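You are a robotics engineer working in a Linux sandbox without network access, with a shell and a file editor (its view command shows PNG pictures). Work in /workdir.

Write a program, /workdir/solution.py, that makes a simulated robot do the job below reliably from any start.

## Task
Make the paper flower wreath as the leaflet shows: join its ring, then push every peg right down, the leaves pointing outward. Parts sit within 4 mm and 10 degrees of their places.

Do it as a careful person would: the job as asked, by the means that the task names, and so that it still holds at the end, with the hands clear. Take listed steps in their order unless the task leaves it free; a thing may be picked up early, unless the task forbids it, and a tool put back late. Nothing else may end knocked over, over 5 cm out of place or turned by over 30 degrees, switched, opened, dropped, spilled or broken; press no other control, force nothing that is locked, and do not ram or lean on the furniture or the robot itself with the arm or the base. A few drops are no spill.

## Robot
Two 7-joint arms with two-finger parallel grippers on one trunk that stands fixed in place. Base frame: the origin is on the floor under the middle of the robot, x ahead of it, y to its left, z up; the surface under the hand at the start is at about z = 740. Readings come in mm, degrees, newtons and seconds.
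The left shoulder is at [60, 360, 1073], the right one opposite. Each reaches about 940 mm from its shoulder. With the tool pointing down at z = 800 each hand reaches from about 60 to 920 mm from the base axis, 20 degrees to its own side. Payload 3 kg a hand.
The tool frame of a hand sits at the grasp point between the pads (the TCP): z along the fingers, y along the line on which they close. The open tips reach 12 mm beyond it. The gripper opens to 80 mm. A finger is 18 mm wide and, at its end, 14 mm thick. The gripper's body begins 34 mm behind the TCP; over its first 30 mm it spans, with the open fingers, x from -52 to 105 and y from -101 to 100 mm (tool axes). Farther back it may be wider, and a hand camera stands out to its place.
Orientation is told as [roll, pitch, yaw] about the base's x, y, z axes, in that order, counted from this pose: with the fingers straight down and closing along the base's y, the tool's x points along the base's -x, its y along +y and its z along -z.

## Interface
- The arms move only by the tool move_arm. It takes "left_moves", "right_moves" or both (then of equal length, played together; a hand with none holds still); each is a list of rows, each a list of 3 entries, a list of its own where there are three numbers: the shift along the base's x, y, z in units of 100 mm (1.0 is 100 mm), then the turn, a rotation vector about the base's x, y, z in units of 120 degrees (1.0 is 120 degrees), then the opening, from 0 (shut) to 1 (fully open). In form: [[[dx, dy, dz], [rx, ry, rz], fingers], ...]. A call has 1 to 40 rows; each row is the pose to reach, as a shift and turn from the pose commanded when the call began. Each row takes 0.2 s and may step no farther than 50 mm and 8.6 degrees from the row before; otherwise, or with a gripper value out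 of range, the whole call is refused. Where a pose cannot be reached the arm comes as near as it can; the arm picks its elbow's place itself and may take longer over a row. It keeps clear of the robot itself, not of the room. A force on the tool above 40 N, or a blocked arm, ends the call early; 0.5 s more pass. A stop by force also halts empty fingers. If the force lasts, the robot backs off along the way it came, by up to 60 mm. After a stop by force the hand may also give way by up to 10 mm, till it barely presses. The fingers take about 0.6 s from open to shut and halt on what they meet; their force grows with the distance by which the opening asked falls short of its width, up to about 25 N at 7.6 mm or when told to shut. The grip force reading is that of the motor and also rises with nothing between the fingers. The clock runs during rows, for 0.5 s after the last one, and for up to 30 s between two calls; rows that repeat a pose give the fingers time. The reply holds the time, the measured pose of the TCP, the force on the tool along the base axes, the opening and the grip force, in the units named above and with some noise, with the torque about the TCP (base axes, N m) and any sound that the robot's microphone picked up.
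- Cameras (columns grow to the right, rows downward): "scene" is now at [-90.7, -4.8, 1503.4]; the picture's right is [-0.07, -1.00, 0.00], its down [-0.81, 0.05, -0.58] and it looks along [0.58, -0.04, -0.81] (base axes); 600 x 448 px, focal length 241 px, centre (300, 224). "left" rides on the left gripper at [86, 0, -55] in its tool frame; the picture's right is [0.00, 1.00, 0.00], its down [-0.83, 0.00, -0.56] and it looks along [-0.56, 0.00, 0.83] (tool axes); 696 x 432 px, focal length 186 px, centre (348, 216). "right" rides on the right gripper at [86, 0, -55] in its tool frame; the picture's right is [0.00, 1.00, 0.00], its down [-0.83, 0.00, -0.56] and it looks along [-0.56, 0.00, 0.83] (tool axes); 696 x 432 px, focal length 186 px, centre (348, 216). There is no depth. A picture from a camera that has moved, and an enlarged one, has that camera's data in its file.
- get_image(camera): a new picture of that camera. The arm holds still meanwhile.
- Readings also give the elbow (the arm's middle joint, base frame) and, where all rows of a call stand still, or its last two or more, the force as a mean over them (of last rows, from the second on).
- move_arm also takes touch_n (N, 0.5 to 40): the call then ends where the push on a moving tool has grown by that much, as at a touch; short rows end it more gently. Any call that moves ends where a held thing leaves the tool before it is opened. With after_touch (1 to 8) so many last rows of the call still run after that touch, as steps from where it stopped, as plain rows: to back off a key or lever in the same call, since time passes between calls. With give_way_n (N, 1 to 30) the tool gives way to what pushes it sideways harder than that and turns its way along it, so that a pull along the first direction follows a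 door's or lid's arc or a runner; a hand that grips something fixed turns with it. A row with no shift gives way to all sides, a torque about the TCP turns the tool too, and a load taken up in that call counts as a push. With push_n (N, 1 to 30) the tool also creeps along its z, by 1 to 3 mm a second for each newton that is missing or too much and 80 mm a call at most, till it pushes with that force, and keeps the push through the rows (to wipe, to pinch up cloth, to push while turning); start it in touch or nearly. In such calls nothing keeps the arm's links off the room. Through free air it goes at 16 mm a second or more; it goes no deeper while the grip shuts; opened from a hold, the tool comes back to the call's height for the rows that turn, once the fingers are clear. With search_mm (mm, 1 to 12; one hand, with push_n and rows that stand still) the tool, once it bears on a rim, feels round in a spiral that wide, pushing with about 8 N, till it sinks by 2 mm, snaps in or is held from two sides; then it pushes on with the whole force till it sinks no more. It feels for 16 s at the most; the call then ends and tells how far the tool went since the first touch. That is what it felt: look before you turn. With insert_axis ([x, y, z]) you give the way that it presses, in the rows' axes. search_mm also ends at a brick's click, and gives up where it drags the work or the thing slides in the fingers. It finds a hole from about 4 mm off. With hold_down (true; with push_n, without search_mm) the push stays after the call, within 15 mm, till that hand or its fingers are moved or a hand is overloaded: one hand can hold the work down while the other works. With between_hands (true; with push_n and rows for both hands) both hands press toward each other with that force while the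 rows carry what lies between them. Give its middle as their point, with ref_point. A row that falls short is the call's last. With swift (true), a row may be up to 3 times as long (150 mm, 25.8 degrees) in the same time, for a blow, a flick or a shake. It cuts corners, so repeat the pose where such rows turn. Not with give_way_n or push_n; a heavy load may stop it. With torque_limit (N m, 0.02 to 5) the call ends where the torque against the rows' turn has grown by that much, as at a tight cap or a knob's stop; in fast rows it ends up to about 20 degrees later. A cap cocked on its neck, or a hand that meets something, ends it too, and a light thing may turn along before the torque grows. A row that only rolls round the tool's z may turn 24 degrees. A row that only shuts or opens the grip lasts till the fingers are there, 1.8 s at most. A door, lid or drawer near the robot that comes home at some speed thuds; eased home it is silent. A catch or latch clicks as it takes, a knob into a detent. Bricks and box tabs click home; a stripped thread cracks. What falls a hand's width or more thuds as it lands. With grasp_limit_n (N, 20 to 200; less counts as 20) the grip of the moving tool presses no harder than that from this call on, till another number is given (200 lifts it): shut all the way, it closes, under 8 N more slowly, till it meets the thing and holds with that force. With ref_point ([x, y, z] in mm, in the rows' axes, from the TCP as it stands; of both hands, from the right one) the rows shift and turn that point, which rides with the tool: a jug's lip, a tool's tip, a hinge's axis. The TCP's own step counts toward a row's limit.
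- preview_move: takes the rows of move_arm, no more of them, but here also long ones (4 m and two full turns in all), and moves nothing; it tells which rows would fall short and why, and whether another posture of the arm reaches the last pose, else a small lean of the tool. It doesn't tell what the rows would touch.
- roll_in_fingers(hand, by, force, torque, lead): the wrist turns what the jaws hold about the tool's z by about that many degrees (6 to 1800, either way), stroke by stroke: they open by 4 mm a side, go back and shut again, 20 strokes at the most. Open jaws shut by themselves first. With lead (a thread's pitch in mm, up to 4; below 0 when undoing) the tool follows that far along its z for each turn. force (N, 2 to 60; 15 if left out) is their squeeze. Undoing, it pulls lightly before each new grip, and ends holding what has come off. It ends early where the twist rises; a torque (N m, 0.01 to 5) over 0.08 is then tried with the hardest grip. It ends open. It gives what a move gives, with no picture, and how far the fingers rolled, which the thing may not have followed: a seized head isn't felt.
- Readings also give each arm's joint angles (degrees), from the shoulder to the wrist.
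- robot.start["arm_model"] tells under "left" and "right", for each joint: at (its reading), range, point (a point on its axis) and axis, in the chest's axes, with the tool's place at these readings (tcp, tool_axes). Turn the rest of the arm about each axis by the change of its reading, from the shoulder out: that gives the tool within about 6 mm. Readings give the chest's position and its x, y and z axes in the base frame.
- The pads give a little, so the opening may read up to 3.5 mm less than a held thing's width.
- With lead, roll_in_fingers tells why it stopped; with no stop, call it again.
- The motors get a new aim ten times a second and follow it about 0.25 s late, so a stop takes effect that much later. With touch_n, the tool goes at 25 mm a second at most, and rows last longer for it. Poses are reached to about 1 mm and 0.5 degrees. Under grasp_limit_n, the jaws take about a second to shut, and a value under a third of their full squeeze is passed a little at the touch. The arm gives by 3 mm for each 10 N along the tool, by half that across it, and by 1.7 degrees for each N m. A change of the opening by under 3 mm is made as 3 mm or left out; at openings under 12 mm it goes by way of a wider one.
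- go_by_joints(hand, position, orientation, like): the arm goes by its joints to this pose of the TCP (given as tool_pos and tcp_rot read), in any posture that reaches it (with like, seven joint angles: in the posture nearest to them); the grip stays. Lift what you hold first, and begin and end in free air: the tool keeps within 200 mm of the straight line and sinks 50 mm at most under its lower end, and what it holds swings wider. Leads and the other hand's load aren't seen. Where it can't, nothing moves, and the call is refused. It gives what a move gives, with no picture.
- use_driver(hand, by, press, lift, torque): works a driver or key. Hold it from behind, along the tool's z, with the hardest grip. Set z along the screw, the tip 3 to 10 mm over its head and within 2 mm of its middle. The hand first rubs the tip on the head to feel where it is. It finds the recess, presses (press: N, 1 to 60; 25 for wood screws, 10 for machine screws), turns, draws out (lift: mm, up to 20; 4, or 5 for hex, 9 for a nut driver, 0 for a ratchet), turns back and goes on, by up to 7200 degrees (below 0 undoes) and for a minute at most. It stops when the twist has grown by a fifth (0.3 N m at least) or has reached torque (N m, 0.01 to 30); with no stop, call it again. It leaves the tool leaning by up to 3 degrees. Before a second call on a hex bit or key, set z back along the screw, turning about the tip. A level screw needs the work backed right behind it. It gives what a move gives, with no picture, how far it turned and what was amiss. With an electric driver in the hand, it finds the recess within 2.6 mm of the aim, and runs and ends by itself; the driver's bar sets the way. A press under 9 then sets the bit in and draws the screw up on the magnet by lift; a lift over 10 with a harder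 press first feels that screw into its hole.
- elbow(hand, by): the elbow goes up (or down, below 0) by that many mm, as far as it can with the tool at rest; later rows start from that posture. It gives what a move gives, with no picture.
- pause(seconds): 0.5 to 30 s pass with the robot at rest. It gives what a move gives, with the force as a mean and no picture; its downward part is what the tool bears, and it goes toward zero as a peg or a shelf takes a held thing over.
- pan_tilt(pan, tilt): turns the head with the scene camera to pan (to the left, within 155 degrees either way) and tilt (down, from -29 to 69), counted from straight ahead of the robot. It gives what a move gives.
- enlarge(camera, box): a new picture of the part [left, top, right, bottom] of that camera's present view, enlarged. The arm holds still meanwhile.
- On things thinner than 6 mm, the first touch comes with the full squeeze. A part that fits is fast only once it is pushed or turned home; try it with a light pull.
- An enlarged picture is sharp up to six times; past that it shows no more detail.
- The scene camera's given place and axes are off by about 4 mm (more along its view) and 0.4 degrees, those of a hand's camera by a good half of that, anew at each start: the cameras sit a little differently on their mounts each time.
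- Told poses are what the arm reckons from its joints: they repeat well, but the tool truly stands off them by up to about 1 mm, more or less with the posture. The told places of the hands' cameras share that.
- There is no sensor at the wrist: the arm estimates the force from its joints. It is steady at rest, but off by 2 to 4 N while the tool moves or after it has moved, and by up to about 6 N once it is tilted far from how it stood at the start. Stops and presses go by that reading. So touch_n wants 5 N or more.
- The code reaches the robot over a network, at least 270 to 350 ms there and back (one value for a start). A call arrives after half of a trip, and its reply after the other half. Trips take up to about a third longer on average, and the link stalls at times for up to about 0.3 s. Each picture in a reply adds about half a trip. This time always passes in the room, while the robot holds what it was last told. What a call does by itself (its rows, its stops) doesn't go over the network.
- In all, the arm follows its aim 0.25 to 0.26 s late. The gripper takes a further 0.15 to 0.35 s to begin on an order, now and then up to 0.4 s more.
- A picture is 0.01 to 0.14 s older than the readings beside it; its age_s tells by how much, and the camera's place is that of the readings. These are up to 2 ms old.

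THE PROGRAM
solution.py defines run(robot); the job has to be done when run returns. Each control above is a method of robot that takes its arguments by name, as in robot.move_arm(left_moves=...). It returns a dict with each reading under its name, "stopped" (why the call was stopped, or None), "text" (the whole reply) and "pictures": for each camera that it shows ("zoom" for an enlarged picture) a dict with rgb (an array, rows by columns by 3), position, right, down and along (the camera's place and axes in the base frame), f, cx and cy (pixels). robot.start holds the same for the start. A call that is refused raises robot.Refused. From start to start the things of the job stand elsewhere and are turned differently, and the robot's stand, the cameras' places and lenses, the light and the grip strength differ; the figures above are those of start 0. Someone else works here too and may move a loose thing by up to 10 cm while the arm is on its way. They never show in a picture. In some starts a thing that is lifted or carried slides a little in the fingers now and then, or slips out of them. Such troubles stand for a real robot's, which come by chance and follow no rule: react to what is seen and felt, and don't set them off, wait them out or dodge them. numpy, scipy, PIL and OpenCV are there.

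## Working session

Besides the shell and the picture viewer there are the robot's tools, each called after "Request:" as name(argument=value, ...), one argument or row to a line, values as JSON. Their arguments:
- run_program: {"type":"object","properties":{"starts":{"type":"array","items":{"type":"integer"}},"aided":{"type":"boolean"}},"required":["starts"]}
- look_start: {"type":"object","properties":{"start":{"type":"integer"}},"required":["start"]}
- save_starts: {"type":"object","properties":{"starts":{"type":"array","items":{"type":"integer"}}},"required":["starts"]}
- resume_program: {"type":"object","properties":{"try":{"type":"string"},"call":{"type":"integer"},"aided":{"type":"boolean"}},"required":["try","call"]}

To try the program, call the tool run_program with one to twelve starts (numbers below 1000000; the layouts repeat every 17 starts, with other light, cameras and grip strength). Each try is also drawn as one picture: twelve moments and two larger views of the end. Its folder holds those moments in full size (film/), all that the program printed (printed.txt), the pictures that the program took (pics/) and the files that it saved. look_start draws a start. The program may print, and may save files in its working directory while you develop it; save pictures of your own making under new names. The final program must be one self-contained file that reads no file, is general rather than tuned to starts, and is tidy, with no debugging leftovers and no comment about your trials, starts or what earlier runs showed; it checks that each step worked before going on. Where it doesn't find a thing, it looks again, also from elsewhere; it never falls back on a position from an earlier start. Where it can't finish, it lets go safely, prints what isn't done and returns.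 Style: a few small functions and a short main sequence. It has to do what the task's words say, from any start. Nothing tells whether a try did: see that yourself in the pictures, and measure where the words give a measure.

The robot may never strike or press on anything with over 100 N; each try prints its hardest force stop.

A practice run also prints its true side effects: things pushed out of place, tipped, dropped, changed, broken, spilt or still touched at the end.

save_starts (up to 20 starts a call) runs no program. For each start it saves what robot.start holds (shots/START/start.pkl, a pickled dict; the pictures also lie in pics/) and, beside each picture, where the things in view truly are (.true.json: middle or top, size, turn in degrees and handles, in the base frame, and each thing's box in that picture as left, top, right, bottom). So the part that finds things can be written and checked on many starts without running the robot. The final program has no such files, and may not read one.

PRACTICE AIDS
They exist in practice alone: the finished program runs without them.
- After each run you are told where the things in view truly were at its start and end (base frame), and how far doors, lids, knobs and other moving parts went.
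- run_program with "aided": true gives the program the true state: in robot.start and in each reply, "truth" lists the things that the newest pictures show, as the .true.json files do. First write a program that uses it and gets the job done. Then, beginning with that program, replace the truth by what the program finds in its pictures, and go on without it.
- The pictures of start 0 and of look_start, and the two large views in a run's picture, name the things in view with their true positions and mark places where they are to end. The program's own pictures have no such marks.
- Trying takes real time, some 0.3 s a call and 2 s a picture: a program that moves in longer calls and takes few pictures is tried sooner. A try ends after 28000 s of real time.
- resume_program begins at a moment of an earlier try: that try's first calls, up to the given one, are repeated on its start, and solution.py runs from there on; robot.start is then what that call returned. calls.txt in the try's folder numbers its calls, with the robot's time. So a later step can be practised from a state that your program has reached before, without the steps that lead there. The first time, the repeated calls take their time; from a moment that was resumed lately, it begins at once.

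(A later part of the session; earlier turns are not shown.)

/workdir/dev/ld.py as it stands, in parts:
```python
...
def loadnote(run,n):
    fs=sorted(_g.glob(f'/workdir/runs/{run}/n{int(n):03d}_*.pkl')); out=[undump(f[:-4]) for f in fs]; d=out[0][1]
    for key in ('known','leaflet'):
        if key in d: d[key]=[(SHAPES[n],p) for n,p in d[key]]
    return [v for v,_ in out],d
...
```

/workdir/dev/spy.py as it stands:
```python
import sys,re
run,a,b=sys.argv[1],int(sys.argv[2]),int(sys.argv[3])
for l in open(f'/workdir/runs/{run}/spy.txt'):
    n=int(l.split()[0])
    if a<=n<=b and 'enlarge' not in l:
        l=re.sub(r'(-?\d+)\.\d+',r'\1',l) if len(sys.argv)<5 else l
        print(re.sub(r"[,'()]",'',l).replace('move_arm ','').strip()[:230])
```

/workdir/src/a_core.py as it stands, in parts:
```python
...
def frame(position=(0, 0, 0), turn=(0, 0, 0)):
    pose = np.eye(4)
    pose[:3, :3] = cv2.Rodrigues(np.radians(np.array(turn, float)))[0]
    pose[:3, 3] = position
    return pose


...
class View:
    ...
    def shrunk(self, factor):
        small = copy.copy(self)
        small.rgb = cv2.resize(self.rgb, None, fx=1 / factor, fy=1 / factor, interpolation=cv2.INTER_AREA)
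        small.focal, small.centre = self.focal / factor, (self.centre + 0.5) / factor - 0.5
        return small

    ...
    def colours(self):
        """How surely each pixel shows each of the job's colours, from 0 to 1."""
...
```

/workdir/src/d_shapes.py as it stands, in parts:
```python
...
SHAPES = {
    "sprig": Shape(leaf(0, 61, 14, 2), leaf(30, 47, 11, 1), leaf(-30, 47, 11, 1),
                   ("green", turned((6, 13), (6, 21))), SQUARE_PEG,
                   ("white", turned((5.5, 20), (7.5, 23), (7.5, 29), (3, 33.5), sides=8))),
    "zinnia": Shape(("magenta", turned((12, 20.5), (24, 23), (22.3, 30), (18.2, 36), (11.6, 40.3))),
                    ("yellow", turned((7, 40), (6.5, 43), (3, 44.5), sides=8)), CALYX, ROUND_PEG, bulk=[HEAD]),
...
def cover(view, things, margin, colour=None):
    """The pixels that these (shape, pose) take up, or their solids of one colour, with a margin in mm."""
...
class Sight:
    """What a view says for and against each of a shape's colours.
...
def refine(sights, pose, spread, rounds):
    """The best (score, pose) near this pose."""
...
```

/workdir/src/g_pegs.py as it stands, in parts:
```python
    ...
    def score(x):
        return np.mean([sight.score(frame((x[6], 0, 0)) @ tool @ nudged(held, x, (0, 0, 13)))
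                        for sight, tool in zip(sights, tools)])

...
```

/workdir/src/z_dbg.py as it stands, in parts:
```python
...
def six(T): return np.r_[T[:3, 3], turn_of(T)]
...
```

View /tmp/m.png

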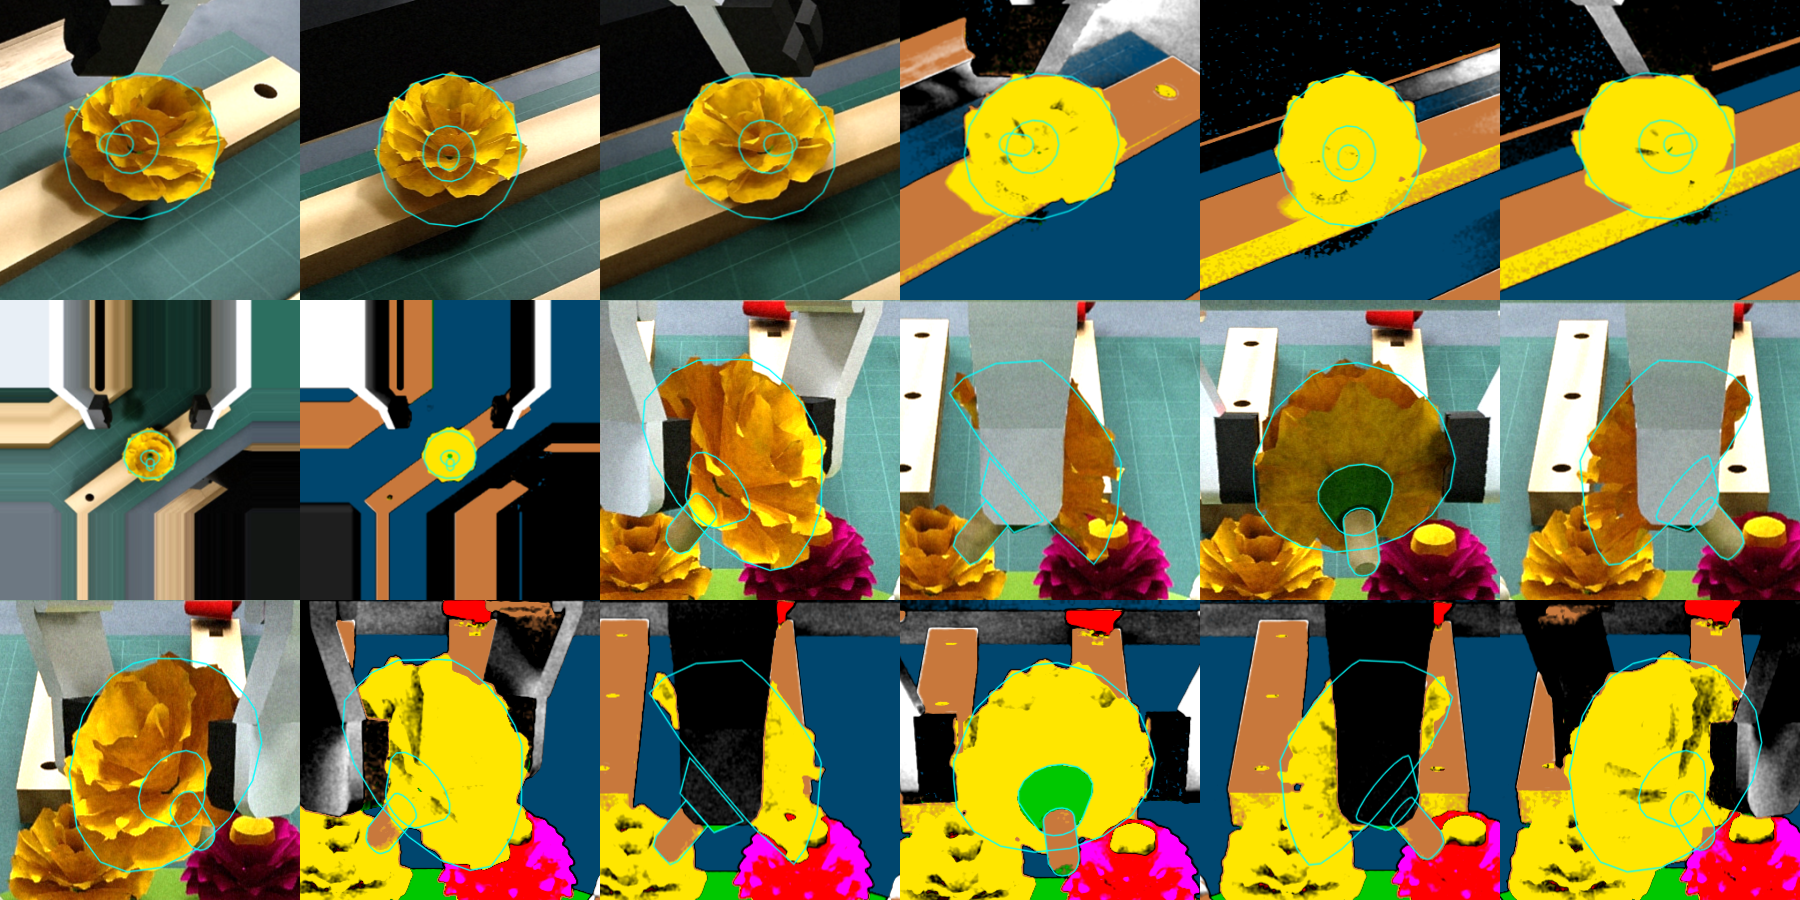

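View /workdir/runs/028_start23/film.png

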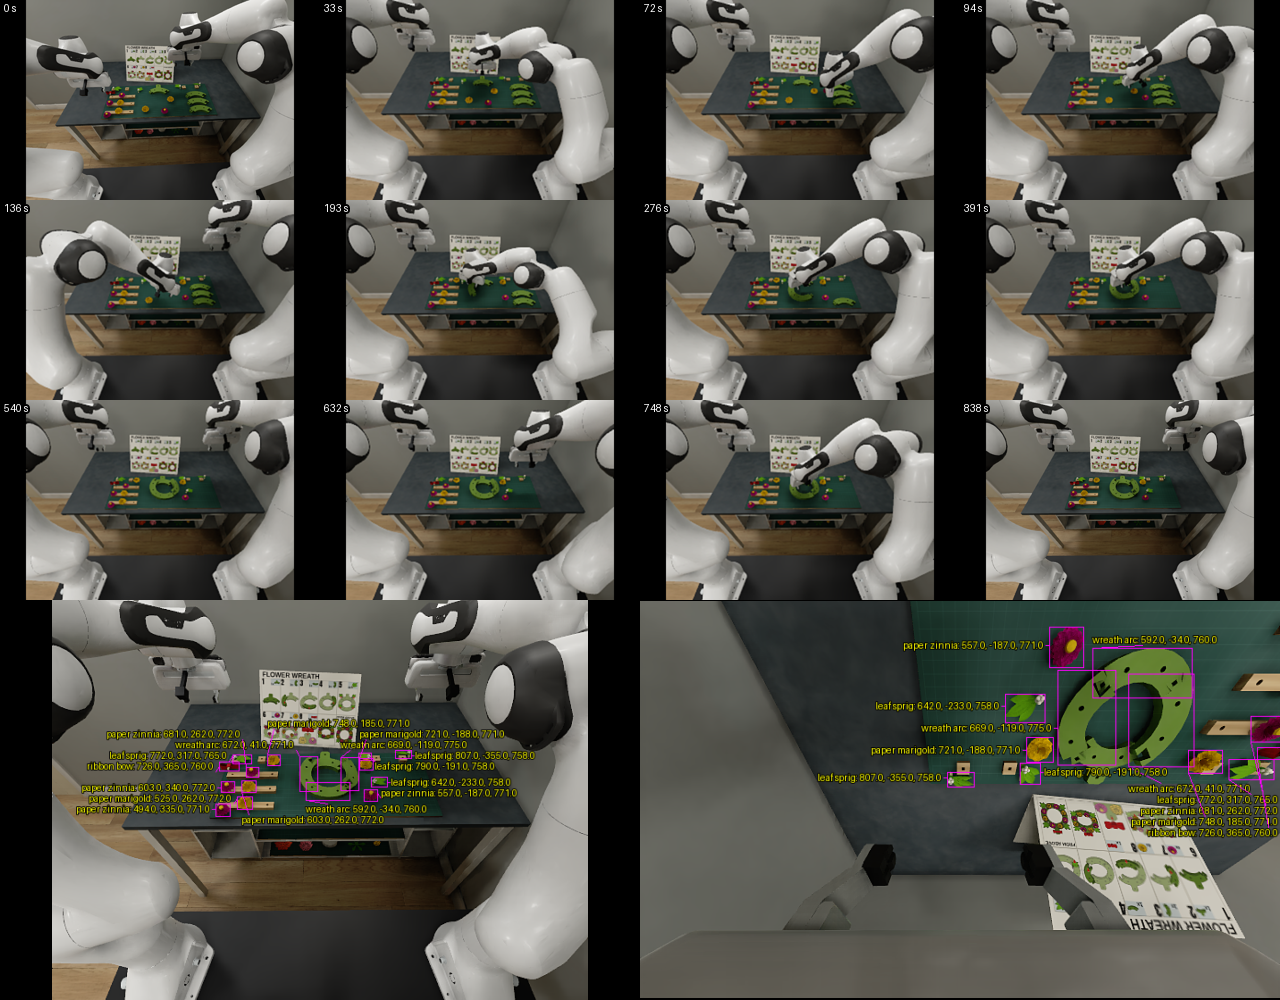

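```bash
cd /workdir; cat src/b_arcs.py; cat dev/show.py; python3 dev/show.py 028_start23 37 38 41 42 43 47 48 49 54; python3 dev/spy.py 028_start23 183 204 | cut -c1-200
```

```text
# ------------------------------------------------------------------ the arcs
# An arc's frame lies in its top face at the ring's centre, with x through the arc's middle.

MID_RADIUS = 89.65
TAB_HOLE = 134.6
ARC_MIDDLE = (MID_RADIUS, 0, 0)


def arc_outline(tab):
    """The top face's rim and holes, each a loop with the face on its left."""
    def end(angle, across, along):
        return polar(MID_RADIUS + across, angle) + polar(along, angle + 90)

    def square(middle, angle):
        return [middle + polar(5.45, angle + 45 - 90 * k) for k in range(4)]

    outer = [polar(112.65, a) for a in np.linspace(-51, 39, 9)]
    holes = [[polar(MID_RADIUS, a) + polar(4.5, -b) for b in range(0, 360, 30)] for a in (-20, 20)]
    holes.append(square(polar(MID_RADIUS, 45), 45))
    if tab:
        outer[3:7] = [(110.35, -20), (145.6, -20), (153.6, -12), (153.6, 12), (145.6, 20), (110.35, 20)]
        holes.append(square(polar(TAB_HOLE, 0), 0))
    dovetail = [end(39, *p) for p in ((7.55, 0), (13.05, 17.95), (-13.05, 17.95), (-7.55, 0))]
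    inner = [polar(66.65, a) for a in np.linspace(39, -51, 7)]
    socket = [end(-51, *p) for p in ((-8, 0), (-13.7, 18.6), (13.7, 18.6), (8, 0))]
    return [np.array(loop, float) for loop in (outer + dovetail + inner + socket, *holes)]


def arc_edge_points(tab):
    """Points along the outline with their outward normals."""
    points, normals = [], []
    for loop in arc_outline(tab):
        for a, b in zip(loop, np.roll(loop, -1, 0)):
            for point in np.linspace(a, b, max(1, int(norm(b - a) / 2.5)) + 2)[1:-1]:
                points.append(point)
                normals.append(polar(1, heading(b - a) - 90))
    return at_height(points, 0), at_height(normals, 0)


EDGE_POINTS = {tab: arc_edge_points(tab) for tab in (False, True)}


def match_arcs(view, centre, half, angles, step, tab=False, count=1):
    """The best matches (score, pose) of the arc's shape in the plane round the centre."""
    grid = plan_grid(centre, np.add(half, 90), step)
    red, green, blue = cv2.split(view.plan(view.rgb, grid))
    face = np.clip((green - blue - 3 * np.maximum(red - 0.9 * green, 0)) / 0.2 - 0.4, 0, 1)
    size, margin = int(100 / step), int(90 / step)
    scores = []
    for angle in angles:
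        shape = np.zeros((2 * size + 1,) * 2, np.float32)
        loops = [carry(spin(angle), at_height(loop - (MID_RADIUS, 0), 0)) for loop in arc_outline(tab)]
        cv2.fillPoly(shape, [np.int32((loop[:, 1::-1] / step + size) * 16) for loop in loops], 1, shift=4)
        rim = cv2.dilate(shape, np.ones((int(16 / step) | 1,) * 2)) - shape
        score = cv2.filter2D(face, -1, shape / shape.sum() - 0.6 * rim / rim.sum())
        scores.append(score[margin:-margin, margin:-margin])
    scores, grid, found = np.array(scores), grid[margin:-margin, margin:-margin], []
    for _ in range(count):
        k, i, j = np.unravel_index(scores.argmax(), scores.shape)
        found.append((scores[k, i, j], frame(grid[i, j], (0, 0, angles[k])) @ frame((-MID_RADIUS, 0, 0))))
        scores[:, norm(grid - grid[i, j], axis=2) < 50] = -1
    return found


def find_edges(view, local, tab, width):
    """Where the green falls off near the outline of an arc at this pose in the camera's frame."""
    points, normals = EDGE_POINTS[tab]
    at = view.pixels(carry(local, points))
    along = view.pixels(carry(local, points + np.cross(normals, (0, 0, 0.1)))) - at
    across = along[:, ::-1] * (1, -1) / (norm(along, axis=1)[:, None] + 1e-9)
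    scale = 10 * ((view.pixels(carry(local, points + 0.1 * normals)) - at) * across).sum(1)
    across *= np.sign(scale)[:, None]
    reach = np.clip(width * abs(scale), 3, 100)
    offsets = np.arange(-reach.max() - 3, reach.max() + 3, 0.5)
    probes = at[:, None] + across[:, None] * offsets[:, None]
    profile = map_coordinates(view.greenness(), probes.transpose(2, 0, 1)[::-1], order=1, cval=np.nan)
    fall = np.nan_to_num(-2 * gaussian_filter1d(profile, 1.5, axis=1, order=1))
    peak = (fall * (abs(offsets) <= reach[:, None])).argmax(1).clip(1, len(offsets) - 2)
    before, top, after = (fall[np.arange(len(at)), peak + k] for k in (-1, 0, 1))
    seen = (top > 0.015) & (top > before) & (top >= after) & (before * after > 0) & (abs(scale) > 0.5)
    shift = offsets[peak] + 0.25 * (before - after) / np.minimum(before - 2 * top + after, -1e-9)
    return points[seen], (at + across * shift[:, None])[seen], (across / abs(scale[:, None]).clip(0.5))[seen]


def fit_edges(sights, stiffness, widths):
    """Fits the parameters of sights(x) = [(view, arc pose in the camera's frame, tab), ...].

    Gives them, and how many outline points then lie on an edge.
    """
    def misses(x):
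        return np.concatenate([((view.pixels(carry(local, points)) - pixels) * across).sum(1)
                               for (view, local, _), (points, pixels, across) in zip(sights(x), edges)])

    x = np.zeros(len(stiffness))
    for width in widths:
        edges = [find_edges(*sight, width) for sight in sights(x)]
        x = least_squares(lambda x: np.r_[misses(x), x * stiffness], x,
                          loss="cauchy", f_scale=0.1 * max(width, 1), max_nfev=15).x
    return x, int((abs(misses(x)) < 0.3).sum())


def fit_arc(views, guess, tab=False, widths=(3, 1.5, 0.8), level=True):
    stiffness = [0.01, 0.01, 0.3] + [30 if level else 0.3] * 2 + [0.01]
    x, count = fit_edges(lambda x: [(v, inv(v.pose) @ nudged(guess, x, ARC_MIDDLE), tab) for v in views],
                         stiffness, widths)
    return nudged(guess, x, ARC_MIDDLE), count


def fit_ring(views, ring):
    """The ring's arcs after the level shift that fits the views best."""
    def moved(x, z):
        return [ring[0] @ frame((*x[:2], z), (0, 0, x[2])) @ inv(ring[0]) @ arc for arc in ring]

    x, count = fit_edges(lambda x: [(v, inv(v.pose) @ arc, k == 0) for k, arc in enumerate(moved(x, x[3])) for v in views],
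                         [0.01, 0.01, 0.01, 0.3], (6, 3, 1.5, 0.8))
    note("fit_ring", count, x)
    return moved(x, 0) if count > 80 else ring


def arc_middle(pose):
    return carry(pose, ARC_MIDDLE)


def calibrate(rig, hand, hanger):
    """Finds how the hand's camera sits on its mount, and the hanger, from views all round it."""
    views, middle, turn = [], arc_middle(hanger), -SIDE[hand]
    for twist, pitch, height, ahead in ((-80, 0, 90, 30), (0, 0, 110, -20), (45, 20, 130, 0), (90, 0, 90, 30)):
        facing = frame(middle, (0, 0, twist * turn))
        rig.move(hand, facing @ frame((ahead, 0, height), (0, pitch, 0)) @ DOWN)
        views.append(rig.look(hand, middle, 70))
    angles = heading(hanger[:, 0]) + np.arange(-15, 16, 3)
    found = [match_arcs(v, middle, 25, angles, 1.5, True)[0][1] for v in views]
    guess = frame(np.mean([f[:3, 3] for f in found], 0), np.mean([turn_of(f) for f in found], 0))

    def moved(x):
        return nudged(guess, (*x[:2], 0, 0, 0, x[2]), ARC_MIDDLE)

    x, count = fit_edges(lambda x: [(v, inv(v.told @ frame(x[3:6], x[6:])) @ moved(x), True) for v in views],
                         [0.01] * 3 + [0.05] * 3 + [0.3] * 3, (6, 3, 1.5, 0.8))
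    rig.error[hand] = frame(x[3:6], x[6:])
    return moved(x), count


import sys; A=sys.argv[1:]
exec(open('/workdir/dev/ld.py').read())
ims=[]; cls='-c' in A; A=[a for a in A if a!='-c']
for a in A:
    if 'start' in a: run=a; continue
    V,d=loadnote(run,a)
    for c in ((0,1) if cls else (0,)):
      for k,v in enumerate(V):
        if 'part' in d: im=overlay(v,SHAPES[d['kind']],d['part'],170,c,1.3)
        elif 'held' in d: im=overlay(v,SHAPES[d['kind']],frame((d['x'][6],0,0))@d['tools'][k]@nudged(d['held'],d['x'],(0,0,13)),150,c,1.8)
        else:
            im=np.uint8((v.rgb*300).clip(0,255))
            if 'hole' in d: cv2.drawMarker(im,tuple(map(int,v.project(d['hole']))),(255,0,0),0,15,1)
        ims.append(cv2.resize(im[::-1,::-1],(300,300*im.shape[0]//im.shape[1]),interpolation=cv2.INTER_AREA))
sheet(ims,6,'/tmp/m.png')
183 300 r 15 [632 -109 850] [-0 0 -23] [-1 -2 -0] 46 27 [266 -252 1302] [30 31 -7 110 5 40 44]
184 301 r 3 [632 -108 792] [-0 -0 -23] [-1 -1 0] 46 28 [287 -239 1274] [30 38 -6 109 6 34 44]
186 303 r 1 [632 -108 793] [-0 -0 -23] [-1 -2 -0] 46 27 [287 -239 1274] [30 37 -6 109 6 34 44]
187 304 r 1 [616 -107 787] [0 -2 -24] [-1 -0 0] 46 27 [280 -235 1279] [32 36 -7 114 5 29 46]
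188 305 r 2 [616 -106 783] [0 -2 -24] [-1 -2 0] 46 27 [282 -236 1278] [31 37 -7 114 6 28 46]
190 307 r 1 [619 -104 782] [0 -2 -24] [-1 -1 0] 46 28 [283 -234 1276] [31 37 -7 113 6 29 46]
191 308 r 1 [619 -105 781] [0 -2 -24] [-2 -2 2] 46 27 [284 -234 1275] [31 37 -6 113 6 28 46]
192 310 r 1 [620 -104 780] [0 -2 -24] [-0 -1 0] 52 0 [284 -232 1274] [32 38 -7 113 5 29 46]
193 312 r 4 [618 -104 825] [0 -2 -24] [-0 -1 0] 52 0 [265 -243 1299] [32 32 -8 114 4 33 47]
194 317 r 20 [642 -110 850] [-0 0 121] [-0 -1 0] 52 0 [294 -310 1295] [6 33 19 108 -16 41 -88]
195 319 r 9 [654 -114 849] [-0 0 -170] [-1 -0 0] 52 0 [314 -345 1278] [-6 38 31 105 -27 44 -150]
197 325 r 20 [629 -108 832] [1 -5 36] [-0 -0 0] 52 0 [276 -275 1302] [20 31 3 115 2 30 -15]
198 328 r 9 [620 -106 800] [7 -1 -23] [-0 -1 0] 52 0 [276 -243 1289] [30 34 -6 116 16 24 35]
199 331 r 9 [620 -106 776] [6 -2 -23] [-1 -0 -0] 52 0 [285 -238 1275] [30 37 -5 116 16 22 35]
200 332 r 1 [620 -106 776] [6 -2 -23] [-1 -0 0] 46 27 [285 -238 1275] [30 37 -5 115 16 22 35]
201 334 r 4 [632 -108 849] [-0 0 -24] [-0 -1 0] 0 9 [262 -242 1301] [34 31 -11 110 9 40 42] stopped in row 4 right hand: the held thing left the tool; the commanded pose is now the measured one
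202 336 r 5 [632 -108 849] [-0 0 -24] [-0 -0 0] 0 21 [262 -242 1301] [34 31 -11 110 9 40 42]
203 338 r 1 [632 -108 849] [-0 0 -24] [-0 -0 0] 9 0 [262 -242 1301] [34 31 -11 110 9 40 42]
204 339 r 4 [633 -109 894] [-0 0 -24] [0 -1 0] 9 0 [244 -251 1320] [35 26 -12 110 7 45 43]
```

View /tmp/m.png

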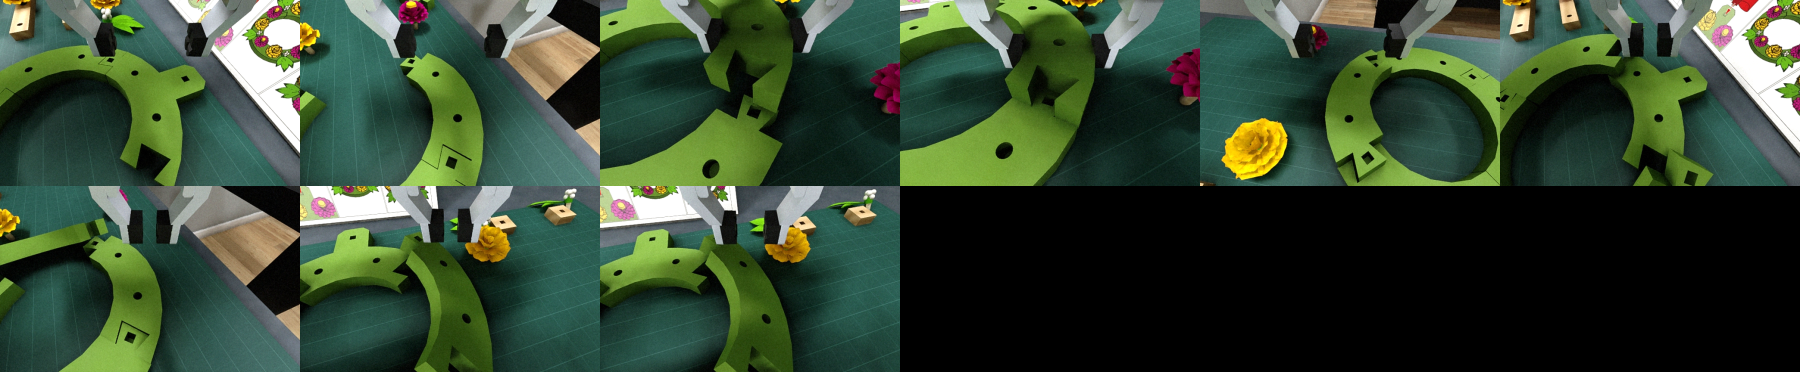

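```bash
cd /workdir; cat src/d_shapes.py; cat dev/ld.py
```

```text
# ------------------------------------------------------------------ shapes of things
# A part's frame lies at the tip of its peg, with z up the peg and x along its leaves or loops.

class Shape:
    """A thing as convex solids, each given by its colour and its corners, and the bulk that it takes up besides."""

    def __init__(self, *solids, bulk=()):
        self.colours = [colour for colour, _ in solids]
        solids = [np.array(corners, float) for _, corners in solids]
        self.corners, self.bounds = np.vstack(solids), np.cumsum([0, *map(len, solids)])
        self.middles = np.array([corners.mean(0) for corners in solids])
        self.middle = self.middles[0]
        chords = np.vstack([np.linspace(c, c[:, None], 9).reshape(-1, 3) for c in (*bulk, *solids)])
        self.points = chords[np.unique(chords // 6, axis=0, return_index=True)[1]]

    def outlines(self, view, pose):
        """Each solid's colour and outline in sixteenths of a pixel, the farthest first."""
        local = inv(view.pose) @ pose
        pixels = np.int32(16 * view.pixels(carry(local, self.corners)).clip(-4000, 4000))
        return [(self.colours[k], cv2.convexHull(pixels[self.bounds[k]:self.bounds[k + 1]]))
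                for k in np.argsort(-norm(carry(local, self.middles), axis=1))]


def turned(*profile, sides=16):
    """The corners of a post with this profile of (radius, z)."""
    return np.array([(*polar(r, 45 + 360 * k / sides), z) for r, z in profile for k in range(sides)])


def band(*profile):
    """The corners of a strip with this profile of (x, half width, z)."""
    return np.array([(x, side * half, z) for x, half, z in profile for side in (1, -1)], float)


def leaf(angle, length, half, rise):
    profile = (0, 1, 15), (0.22, 0.75 * half, 16), (0.45, half, 16 + rise), (0.72, 0.7 * half, 15 + rise), (1, 0.5, 13)
    return "green", carry(frame((5, 0, 0), (0, 0, angle)), band(*[(s * length, h, z) for s, h, z in profile]))


def arc_solids():
    return [("green", [(*polar(r, b), z) for r in (66.65, 112.65) for b in (a, a + 17) for z in (0, -ARC_THICKNESS)])
            for a in range(-51, 51, 17)]


ROUND_PEG = "wood", turned((3, 0), (3.9, 2), (3.9, 13))
SQUARE_PEG = "wood", turned((3.5, 0), (4.95, 2.2), (4.95, 13), sides=4)
CALYX = "green", turned((6, 13), (9.5, 20))
HEAD = turned((23, 21), (23, 44))
LOOP = (7, 7, 17), (18, 9.3, 15.3), (30.3, 12.1, 17.8), (36.5, 12.6, 22), (31.5, 12.3, 30.3), (26, 10.3, 34), (7, 6, 28.5)
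SHAPES = {
    "sprig": Shape(leaf(0, 61, 14, 2), leaf(30, 47, 11, 1), leaf(-30, 47, 11, 1),
                   ("green", turned((6, 13), (6, 21))), SQUARE_PEG,
                   ("white", turned((5.5, 20), (7.5, 23), (7.5, 29), (3, 33.5), sides=8))),
    "zinnia": Shape(("magenta", turned((12, 20.5), (24, 23), (22.3, 30), (18.2, 36), (11.6, 40.3))),
                    ("yellow", turned((7, 40), (6.5, 43), (3, 44.5), sides=8)), CALYX, ROUND_PEG, bulk=[HEAD]),
    "marigold": Shape(("yellow", turned((14, 21), (25.5, 22.5), (25, 27), (21.7, 34), (14.4, 42), (10, 43))),
                      CALYX, ROUND_PEG, bulk=[HEAD]),
    "bow": Shape(("red", band((-7.3, 8, 13), (7.3, 8, 13), (-7.3, 8, 31), (7.3, 8, 31))), SQUARE_PEG,
                 *[("red", band(a, b) * (side, 1, 1)) for a, b in zip(LOOP, LOOP[1:]) for side in (1, -1)]),
    "arc": Shape(*arc_solids()),
    "hanger": Shape(*arc_solids(), ("green", band(*[(x, 20, z) for x in (110, 153.6) for z in (0, -ARC_THICKNESS)]))),
    "leaflet": Shape(("white", band((0, 210, 0), (148, 210, 257)))),
}
ROUND = ("zinnia", "marigold")


def tip_reach(gap):
    """How far the fingertips reach beyond the tool's centre; they come forward as they close."""
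    return 16 - gap / 20


def fingers(gap):
    finger = band((-9, 7.5, tip_reach(gap)), (9, 7.5, tip_reach(gap)), (-10, 7.5, -30), (10, 7.5, -30))
    return Shape(*[("hand", finger + (0, side * (gap / 2 + 7.5), 0)) for side in (1, -1)])


def cover(view, things, margin, colour=None):
    """The pixels that these (shape, pose) take up, or their solids of one colour, with a margin in mm."""
    mask = np.zeros(view.rgb.shape[:2], np.float32)
    for shape, pose in things:
        depths = carry(inv(view.pose) @ pose, shape.corners)[:, 2]
        for own, outline in shape.outlines(view, pose) if depths.min() > 10 else ():
            if colour in (None, own):
                cv2.fillConvexPoly(mask, outline, 1, shift=4)
                cv2.polylines(mask, [outline], True, 1, int(2 * margin * view.focal / depths.mean()) + 1, shift=4)
    return mask


# ------------------------------------------------------------------ fitting shapes to pictures

class Sight:
    """What a view says for and against each of a shape's colours.

    It says nothing where known things have the same colour, nor where things hide the view.
    """

    def __init__(self, view, shape, near, known=(), hiding=(), peg_weight=1):
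        self.view, self.shape = view, shape
        self.pixel_area = (carry(inv(view.pose), near)[2] / view.focal) ** 2
        names, colours = list(dict.fromkeys(shape.colours)), view.colours()
        colours["magenta"] = np.maximum(colours["magenta"], colours["red"])  # in the shade it turns red
        self.inks = {name: tuple((name == other) * (peg_weight if name == "wood" else 1.0) for other in names)
                     for name in names}
        self.evidence = np.dstack([(2 * colours[name] - 1) * (1 - cover(view, known, 2, name)) for name in names])
        self.evidence *= 1 - cover(view, hiding, 1)[..., None]

    def score(self, pose):
        """The area (mm²) in which the shape at this pose agrees with the view, less that in which it doesn't."""
        outlines = self.shape.outlines(self.view, pose)
        left, top, width, height = np.array(cv2.boundingRect(np.vstack([o for _, o in outlines]))) // 16
        corner = np.int32([max(left, 0), max(top, 0)])
        evidence = self.evidence[corner[1]:max(top + height + 2, 0), corner[0]:max(left + width + 2, 0)]
        if not evidence.size:
            return 0.0
        canvas = np.zeros_like(evidence)
        for colour, outline in outlines:
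            cv2.fillConvexPoly(canvas, outline - 16 * corner, self.inks[colour], shift=4)
        return float(np.einsum("ijk,ijk", canvas, evidence)) * self.pixel_area


def climb(score, spread, rounds, size=32):
    """The parameters near zero with the best score, found by an evolution strategy."""
    mean, covariance = np.zeros(len(spread)), np.diag(np.square(spread, dtype=float))
    for _ in range(rounds):
        samples = RANDOM.multivariate_normal(mean, covariance, size)
        best = samples[np.argsort([-score(x) for x in samples])[:size // 4]]
        covariance = 0.6 * covariance + 0.4 * (best - mean).T @ (best - mean) / len(best)
        mean = best.mean(0)
    return mean


def refine(sights, pose, spread, rounds):
    """The best (score, pose) near this pose."""
    def score(x):
        moved = nudged(pose, x, shape.middle)
        sunk = TABLE_Z - 2 - carry(moved, shape.corners)[:, 2].min()
        return np.mean([sight.score(moved) for sight in sights]) - 20 * max(sunk, 0)

    shape = sights[0].shape
    x = climb(score, spread, rounds)
    return score(x), nudged(pose, x, shape.middle)


def likely_turns(kind):
    """A coarse set of all the ways in which a part can lie."""
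    tilts = [np.eye(4), DOWN] + [frame(turn=(*polar(tilt, towards), 0))
                                 for tilt in (25, 50, 90, 130, 160) for towards in range(0, 360, 45)]
    return [tilt @ spin(a) for tilt in tilts for a in range(0, {"sprig": 360, "bow": 180}.get(kind, 1), 20)]


def fit_part(views, kind, near, known, hiding, guesses):
    """The (score, pose) of a part that lies near this point."""
    shape = SHAPES[kind]
    coarse, fine = ([Sight(view.shrunk(factor), shape, near, known, hiding) for view in views] for factor in (5, 2))
    grid = np.stack([plan_grid((*near[:2], z), 36, 3) for z in range(745, 796, 3)])
    filled = np.min([[s.view.plan(s.evidence[..., 0], layer) for layer in grid] for s in fine], 0).clip(0)
    centre = grid.reshape(-1, 3)[gaussian_filter(filled, 4, mode="constant").argmax()]
    poses = [frame(centre) @ turn @ frame(-shape.middle) for turn in likely_turns(kind)]
    poses.sort(key=lambda pose: -sum(sight.score(pose) for sight in coarse))
    spread = np.array([4, 4, 4, 12, 12, 0 if kind in ROUND else 12])
    for count, rounds in ((150, 2), (25, 5), (4, 10)):
        found = [refine(coarse, pose, spread, rounds) for pose in (*guesses, *poses[:count])]
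        poses = [pose for _, pose in sorted(found, key=lambda fit: -fit[0])]
    score, pose = refine(fine, poses[0], spread / 3, 20)
    if kind in ROUND and tilt_of(pose) < 15:
        pose = frame(carry(pose, shape.middle) - shape.middle)
    return score, pose


import sys; sys.path.insert(0,'/workdir')
import glob as _g
for _f in sorted(_g.glob('/workdir/src/[a-y]_*.py'))+['/workdir/src/z_dbg.py']: exec(compile(open(_f).read(),_f,'exec'))
def undump(name):
    d=pickle.load(open(name+'.pkl','rb')); v=View.__new__(View); vars(v).update(d.pop('view'))
    v.rgb=np.float32(Image.open(name+'.jpg'))/215; return v,d
def draw_arcs(v,poses,out,tabs=None,dz=(0,)):
    im=np.uint8((v.rgb*215).clip(0,255)).copy(); im=cv2.resize(im,None,fx=2,fy=2)
    for k,T in enumerate(poses):
        for z in dz:
            for l in arc_outline(bool(tabs and tabs[k])): cv2.polylines(im,[np.int32((v.project(carry(T,at_height(l,z)))*2+.5)*16)],True,[(255,0,0),(0,0,255),(255,255,0),(255,0,255)][k%4],1,cv2.LINE_AA,4)
    Image.fromarray(im).save(out)
PAL=dict(green=(0,200,0),yellow=(255,230,0),wood=(200,120,60),magenta=(255,0,255),red=(255,0,0),mat=(0,70,110),white=(255,255,255))
def cimg(c): return np.uint8(sum(c[k][...,None]*np.array(PAL[k]) for k in c if k in PAL).clip(0,255))
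def sheet(ims,cols,out,w=None):
    if w: ims=[cv2.resize(i,(w,int(i.shape[0]*w/i.shape[1])),interpolation=cv2.INTER_AREA) for i in ims]
    H=max(i.shape[0] for i in ims); W=max(i.shape[1] for i in ims); M=np.zeros((H*-(-len(ims)//cols),W*cols,3),np.uint8)
    for k,i in enumerate(ims): M[k//cols*H:k//cols*H+i.shape[0],k%cols*W:k%cols*W+i.shape[1]]=i
    Image.fromarray(M).save(out)
def u8(v): return np.uint8((v.rgb*215).clip(0,255))
import json
def truth(s):
    T=json.load(open(_g.glob(f'/workdir/shots/{s}/pics/*scene.true.json')[0])); return T if isinstance(T,list) else T.get('things',T)
def loadnote(run,n):
    fs=sorted(_g.glob(f'/workdir/runs/{run}/n{int(n):03d}_*.pkl')); out=[undump(f[:-4]) for f in fs]; d=out[0][1]
    for key in ('known','leaflet'):
        if key in d: d[key]=[(SHAPES[n],p) for n,p in d[key]]
    return [v for v,_ in out],d
def overlay(v,shape,pose,half=None,cls=False,gain=1):
    im=cimg(v.colours()) if cls else np.uint8((v.rgb*215*gain).clip(0,255))
    im=np.ascontiguousarray(im)
    for c,o in shape.outlines(v,pose): cv2.polylines(im,[o],True,(0,255,255),1,cv2.LINE_AA,4)
    if half:
        u=v.project(carry(pose,shape.middle)); im=cv2.getRectSubPix(im,(2*half,2*half),tuple(map(float,u)))
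    return im
```

```bash
cd /workdir
cat > /tmp/t1.py <<'E'
exec(open('/workdir/dev/ld.py').read())
V,d=loadnote('028_start17',202)
sh=SHAPES['marigold']
fine=[Sight(v.shrunk(2),sh,d['point'],d['known'],d['leaflet']) for v in V]
print('fit',np.mean([s.score(d['part']) for s in fine]))
s,p=refine(fine,frame((324,263,750)),(3,3,2,0,0,0),20); print(s,six(p))
s,p=refine(fine,frame((324,263,750)),(3,3,2,3,3,0),20); print(s,six(p))
# hsv of shaded wood vs. petals
for v in V:
    hue,pure,light=cv2.split(cv2.cvtColor(cv2.GaussianBlur(v.rgb,(0,0),0.8),cv2.COLOR_RGB2HSV))
    inside=cover(v,[(sh,p)],0,'yellow')>0
    core=cv2.erode(np.uint8(inside),np.ones((15,15)))>0
    out=(cover(v,[(sh,p)],2,'yellow')==0)&(v.colours()['yellow']>0.5)
    for nm,m in (('petal',core),('false',out)):
        print(nm,m.sum(),'hue',np.percentile(hue[m],[5,50,95]),'pure',np.percentile(pure[m],[1,5,25,50,75,95]),'light',np.percentile(light[m],[5,50,95]))
E
python3 /tmp/t1.py
grep -h " part .* marigold" runs/028_*/log.txt | awk '{print $6, $NF}' | sort -k2 -n | tr '\n' ';'
```

```text
fit 2145.0949944807403
1961.0004504928938 [325.   261.53 749.28   0.     0.     0.  ]
2140.2161584378587 [311.56 269.13 755.39  22.21  38.38   0.  ]
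petal 18167 hue [27.61 35.99 46.74] pure [0.4  0.84 0.96 0.98 0.99 0.99] light [0.24 0.56 0.92]
false 3371 hue [26.52 35.27 39.88] pure [0.66 0.66 0.68 0.72 0.8  0.84] light [0.1  0.24 0.41]
petal 17459 hue [28.86 38.58 46.58] pure [0.73 0.79 0.95 0.98 0.99 0.99] light [0.17 0.62 0.91]
false 13260 hue [30.96 35.89 39.59] pure [0.66 0.67 0.69 0.72 0.74 0.8 ] light [0.13 0.21 0.28]
petal 18289 hue [30.93 41.04 46.19] pure [0.74 0.81 0.97 0.98 0.99 1.  ] light [0.16 0.7  0.92]
false 16769 hue [31.22 36.12 40.12] pure [0.66 0.67 0.7  0.72 0.75 0.8 ] light [0.12 0.21 0.27]
1863.63 0.0;1950.8 0.0;1992.18 0.0;2023.65 0.0;2028.07 0.0;2029.04 0.0;2038.45 0.0;2040.3 0.0;2045.01 0.0;2046.59 0.0;2048.22 0.0;2048.95 0.0;2050.26 0.0;2050.69 0.0;2051.48 0.0;2052.72 0.0;2053.51 0.0;2053.86 0.0;2056.75 0.0;2058.85 0.0;2060.46 0.0;2060.66 0.0;2063.99 0.0;2064.81 0.0;2067.91 0.0;2069.12 0.0;2070.19 0.0;2071.18 0.0;2071.46 0.0;2073.91 0.0;2074.1 0.0;2074.14 0.0;2091.28 0.0;2235.78 0.0;2255.54 0.0;2291.69 0.0;2296.5 0.0;2303.37 0.0;2325.01 0.0;2325.6 0.0;2325.63 0.0;2330.26 0.0;2336.26 0.0;2345.34 0.0;2345.51 0.0;2352.12 0.0;2387.29 0.0;2391.63 0.0;2398.24 0.0;2398.98 0.0;2405.42 0.0;2413.85 0.0;2416.11 0.0;2427.67 0.0;2430.8 0.0;2435.31 0.0;2444.18 0.0;2467.39 0.0;2477.57 0.0;2480.24 0.0;2482.06 0.0;2499.76 0.0;2501.82 0.0;2011.63 42.67;2169.58 43.58;1770.72 46.7;2142.73 46.77;2014.66 47.29;1895.32 49.19;1485.83 49.25;-161.34 60.79;1670.35 179.26;
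```

```bash
cd /workdir; cat > /tmp/t2.py <<'E'
exec(open('/workdir/dev/ld.py').read())
import glob,re
sh=SHAPES['marigold']
for run in sorted(glob.glob('/workdir/runs/02[2-8]_*')):
    try: L=[l.split() for l in open(run+'/log.txt')]
    except: continue
    ns=[l[0] for l in L if len(l)>5 and l[2]=='part' and l[4]=='marigold' and float(l[5])>1400]
    P,F,W=[],[],[]
    for n in ns[:5]:
        V,d=loadnote(run.split('/')[-1],n); p=d['part']
        for v in V:
            hue,pure,light=cv2.split(cv2.cvtColor(cv2.GaussianBlur(v.rgb,(0,0),0.8),cv2.COLOR_RGB2HSV))
            core=cv2.erode(np.uint8(cover(v,[(sh,p)],0,'yellow')>0),np.ones((25,25)))>0
            h=(hue>24)&(hue<64)&(light*pure>.035)
            P.append(pure[core&h]); F.append(pure[(cover(v,[(sh,p)],4,'yellow')==0)&(cover(v,[(sh,p)],14,'yellow')>0)&h&(pure>.5)])
    if P:
        P=np.concatenate(P);F=np.concatenate(F)
        print(run[-12:],'petal',np.percentile(P,[2,10,25,50,90]),'near',len(F)*100//len(P),np.histogram(F,[.5,.6,.66,.7,.74,.78,.82,.86,1.01])[0]*1000//len(P))
E
python3 /tmp/t2.py; grep " part .* marigold" runs/028_*/log.txt | awk '$NF>10 {print $1}' | tr '\n' ' '
```

```text
/023_start10 petal [0.92 0.96 0.98 0.99 0.99] near 5 [18 15 11  4  1  0  0  0]
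/023_start12 petal [0.91 0.95 0.97 0.98 0.99] near 0 [1 0 0 0 1 2 1 0]
/023_start13 petal [0.91 0.95 0.97 0.98 0.99] near 2 [3 7 5 4 3 1 0 0]
/023_start15 petal [0.89 0.95 0.97 0.99 1.  ] near 2 [9 3 1 0 1 4 5 2]
s/023_start4 petal [0.91 0.96 0.98 0.99 1.  ] near 5 [21 17  7  2  0  0  1  0]
s/023_start5 petal [0.89 0.95 0.97 0.98 0.99] near 2 [4 4 5 4 1 0 0 0]
s/023_start7 petal [0.94 0.97 0.98 0.99 1.  ] near 1 [1 3 2 4 4 1 0 0]
s/023_start9 petal [0.92 0.96 0.98 0.99 1.  ] near 1 [8 1 0 1 1 0 0 0]
028_start105 petal [0.92 0.96 0.98 0.98 0.99] near 1 [3 3 2 2 1 0 0 0]
/028_start17 petal [0.9  0.95 0.97 0.98 0.99] near 3 [16 11  4  2  1  1  0  0]
/028_start18 petal [0.91 0.96 0.98 0.99 1.  ] near 7 [ 6  9 11 15 13 10  3  3]
/028_start19 petal [0.93 0.97 0.98 0.99 1.  ] near 5 [11 13 12  8  3  2  2  1]
/028_start23 petal [0.93 0.97 0.98 0.99 1.  ] near 0 [0 0 0 0 0 0 0 0]
/028_start25 petal [0.85 0.95 0.97 0.98 0.99] near 1 [2 1 1 3 1 0 0 0]
/028_start28 petal [0.93 0.97 0.98 0.99 1.  ] near 0 [2 1 0 0 0 0 0 0]
/028_start31 petal [0.88 0.94 0.97 0.98 0.99] near 7 [10 14 19 13  9  3  1  0]
/028_start33 petal [0.91 0.96 0.98 0.99 0.99] near 3 [20  3  2  1  0  1  0  0]
runs/028_start17/log.txt:157 runs/028_start17/log.txt:202 runs/028_start18/log.txt:254 runs/028_start18/log.txt:260 runs/028_start19/log.txt:235 runs/028_start25/log.txt:11 runs/028_start25/log.txt:15 runs/028_start25/log.txt:228 runs/028_start31/log.txt:237 
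```

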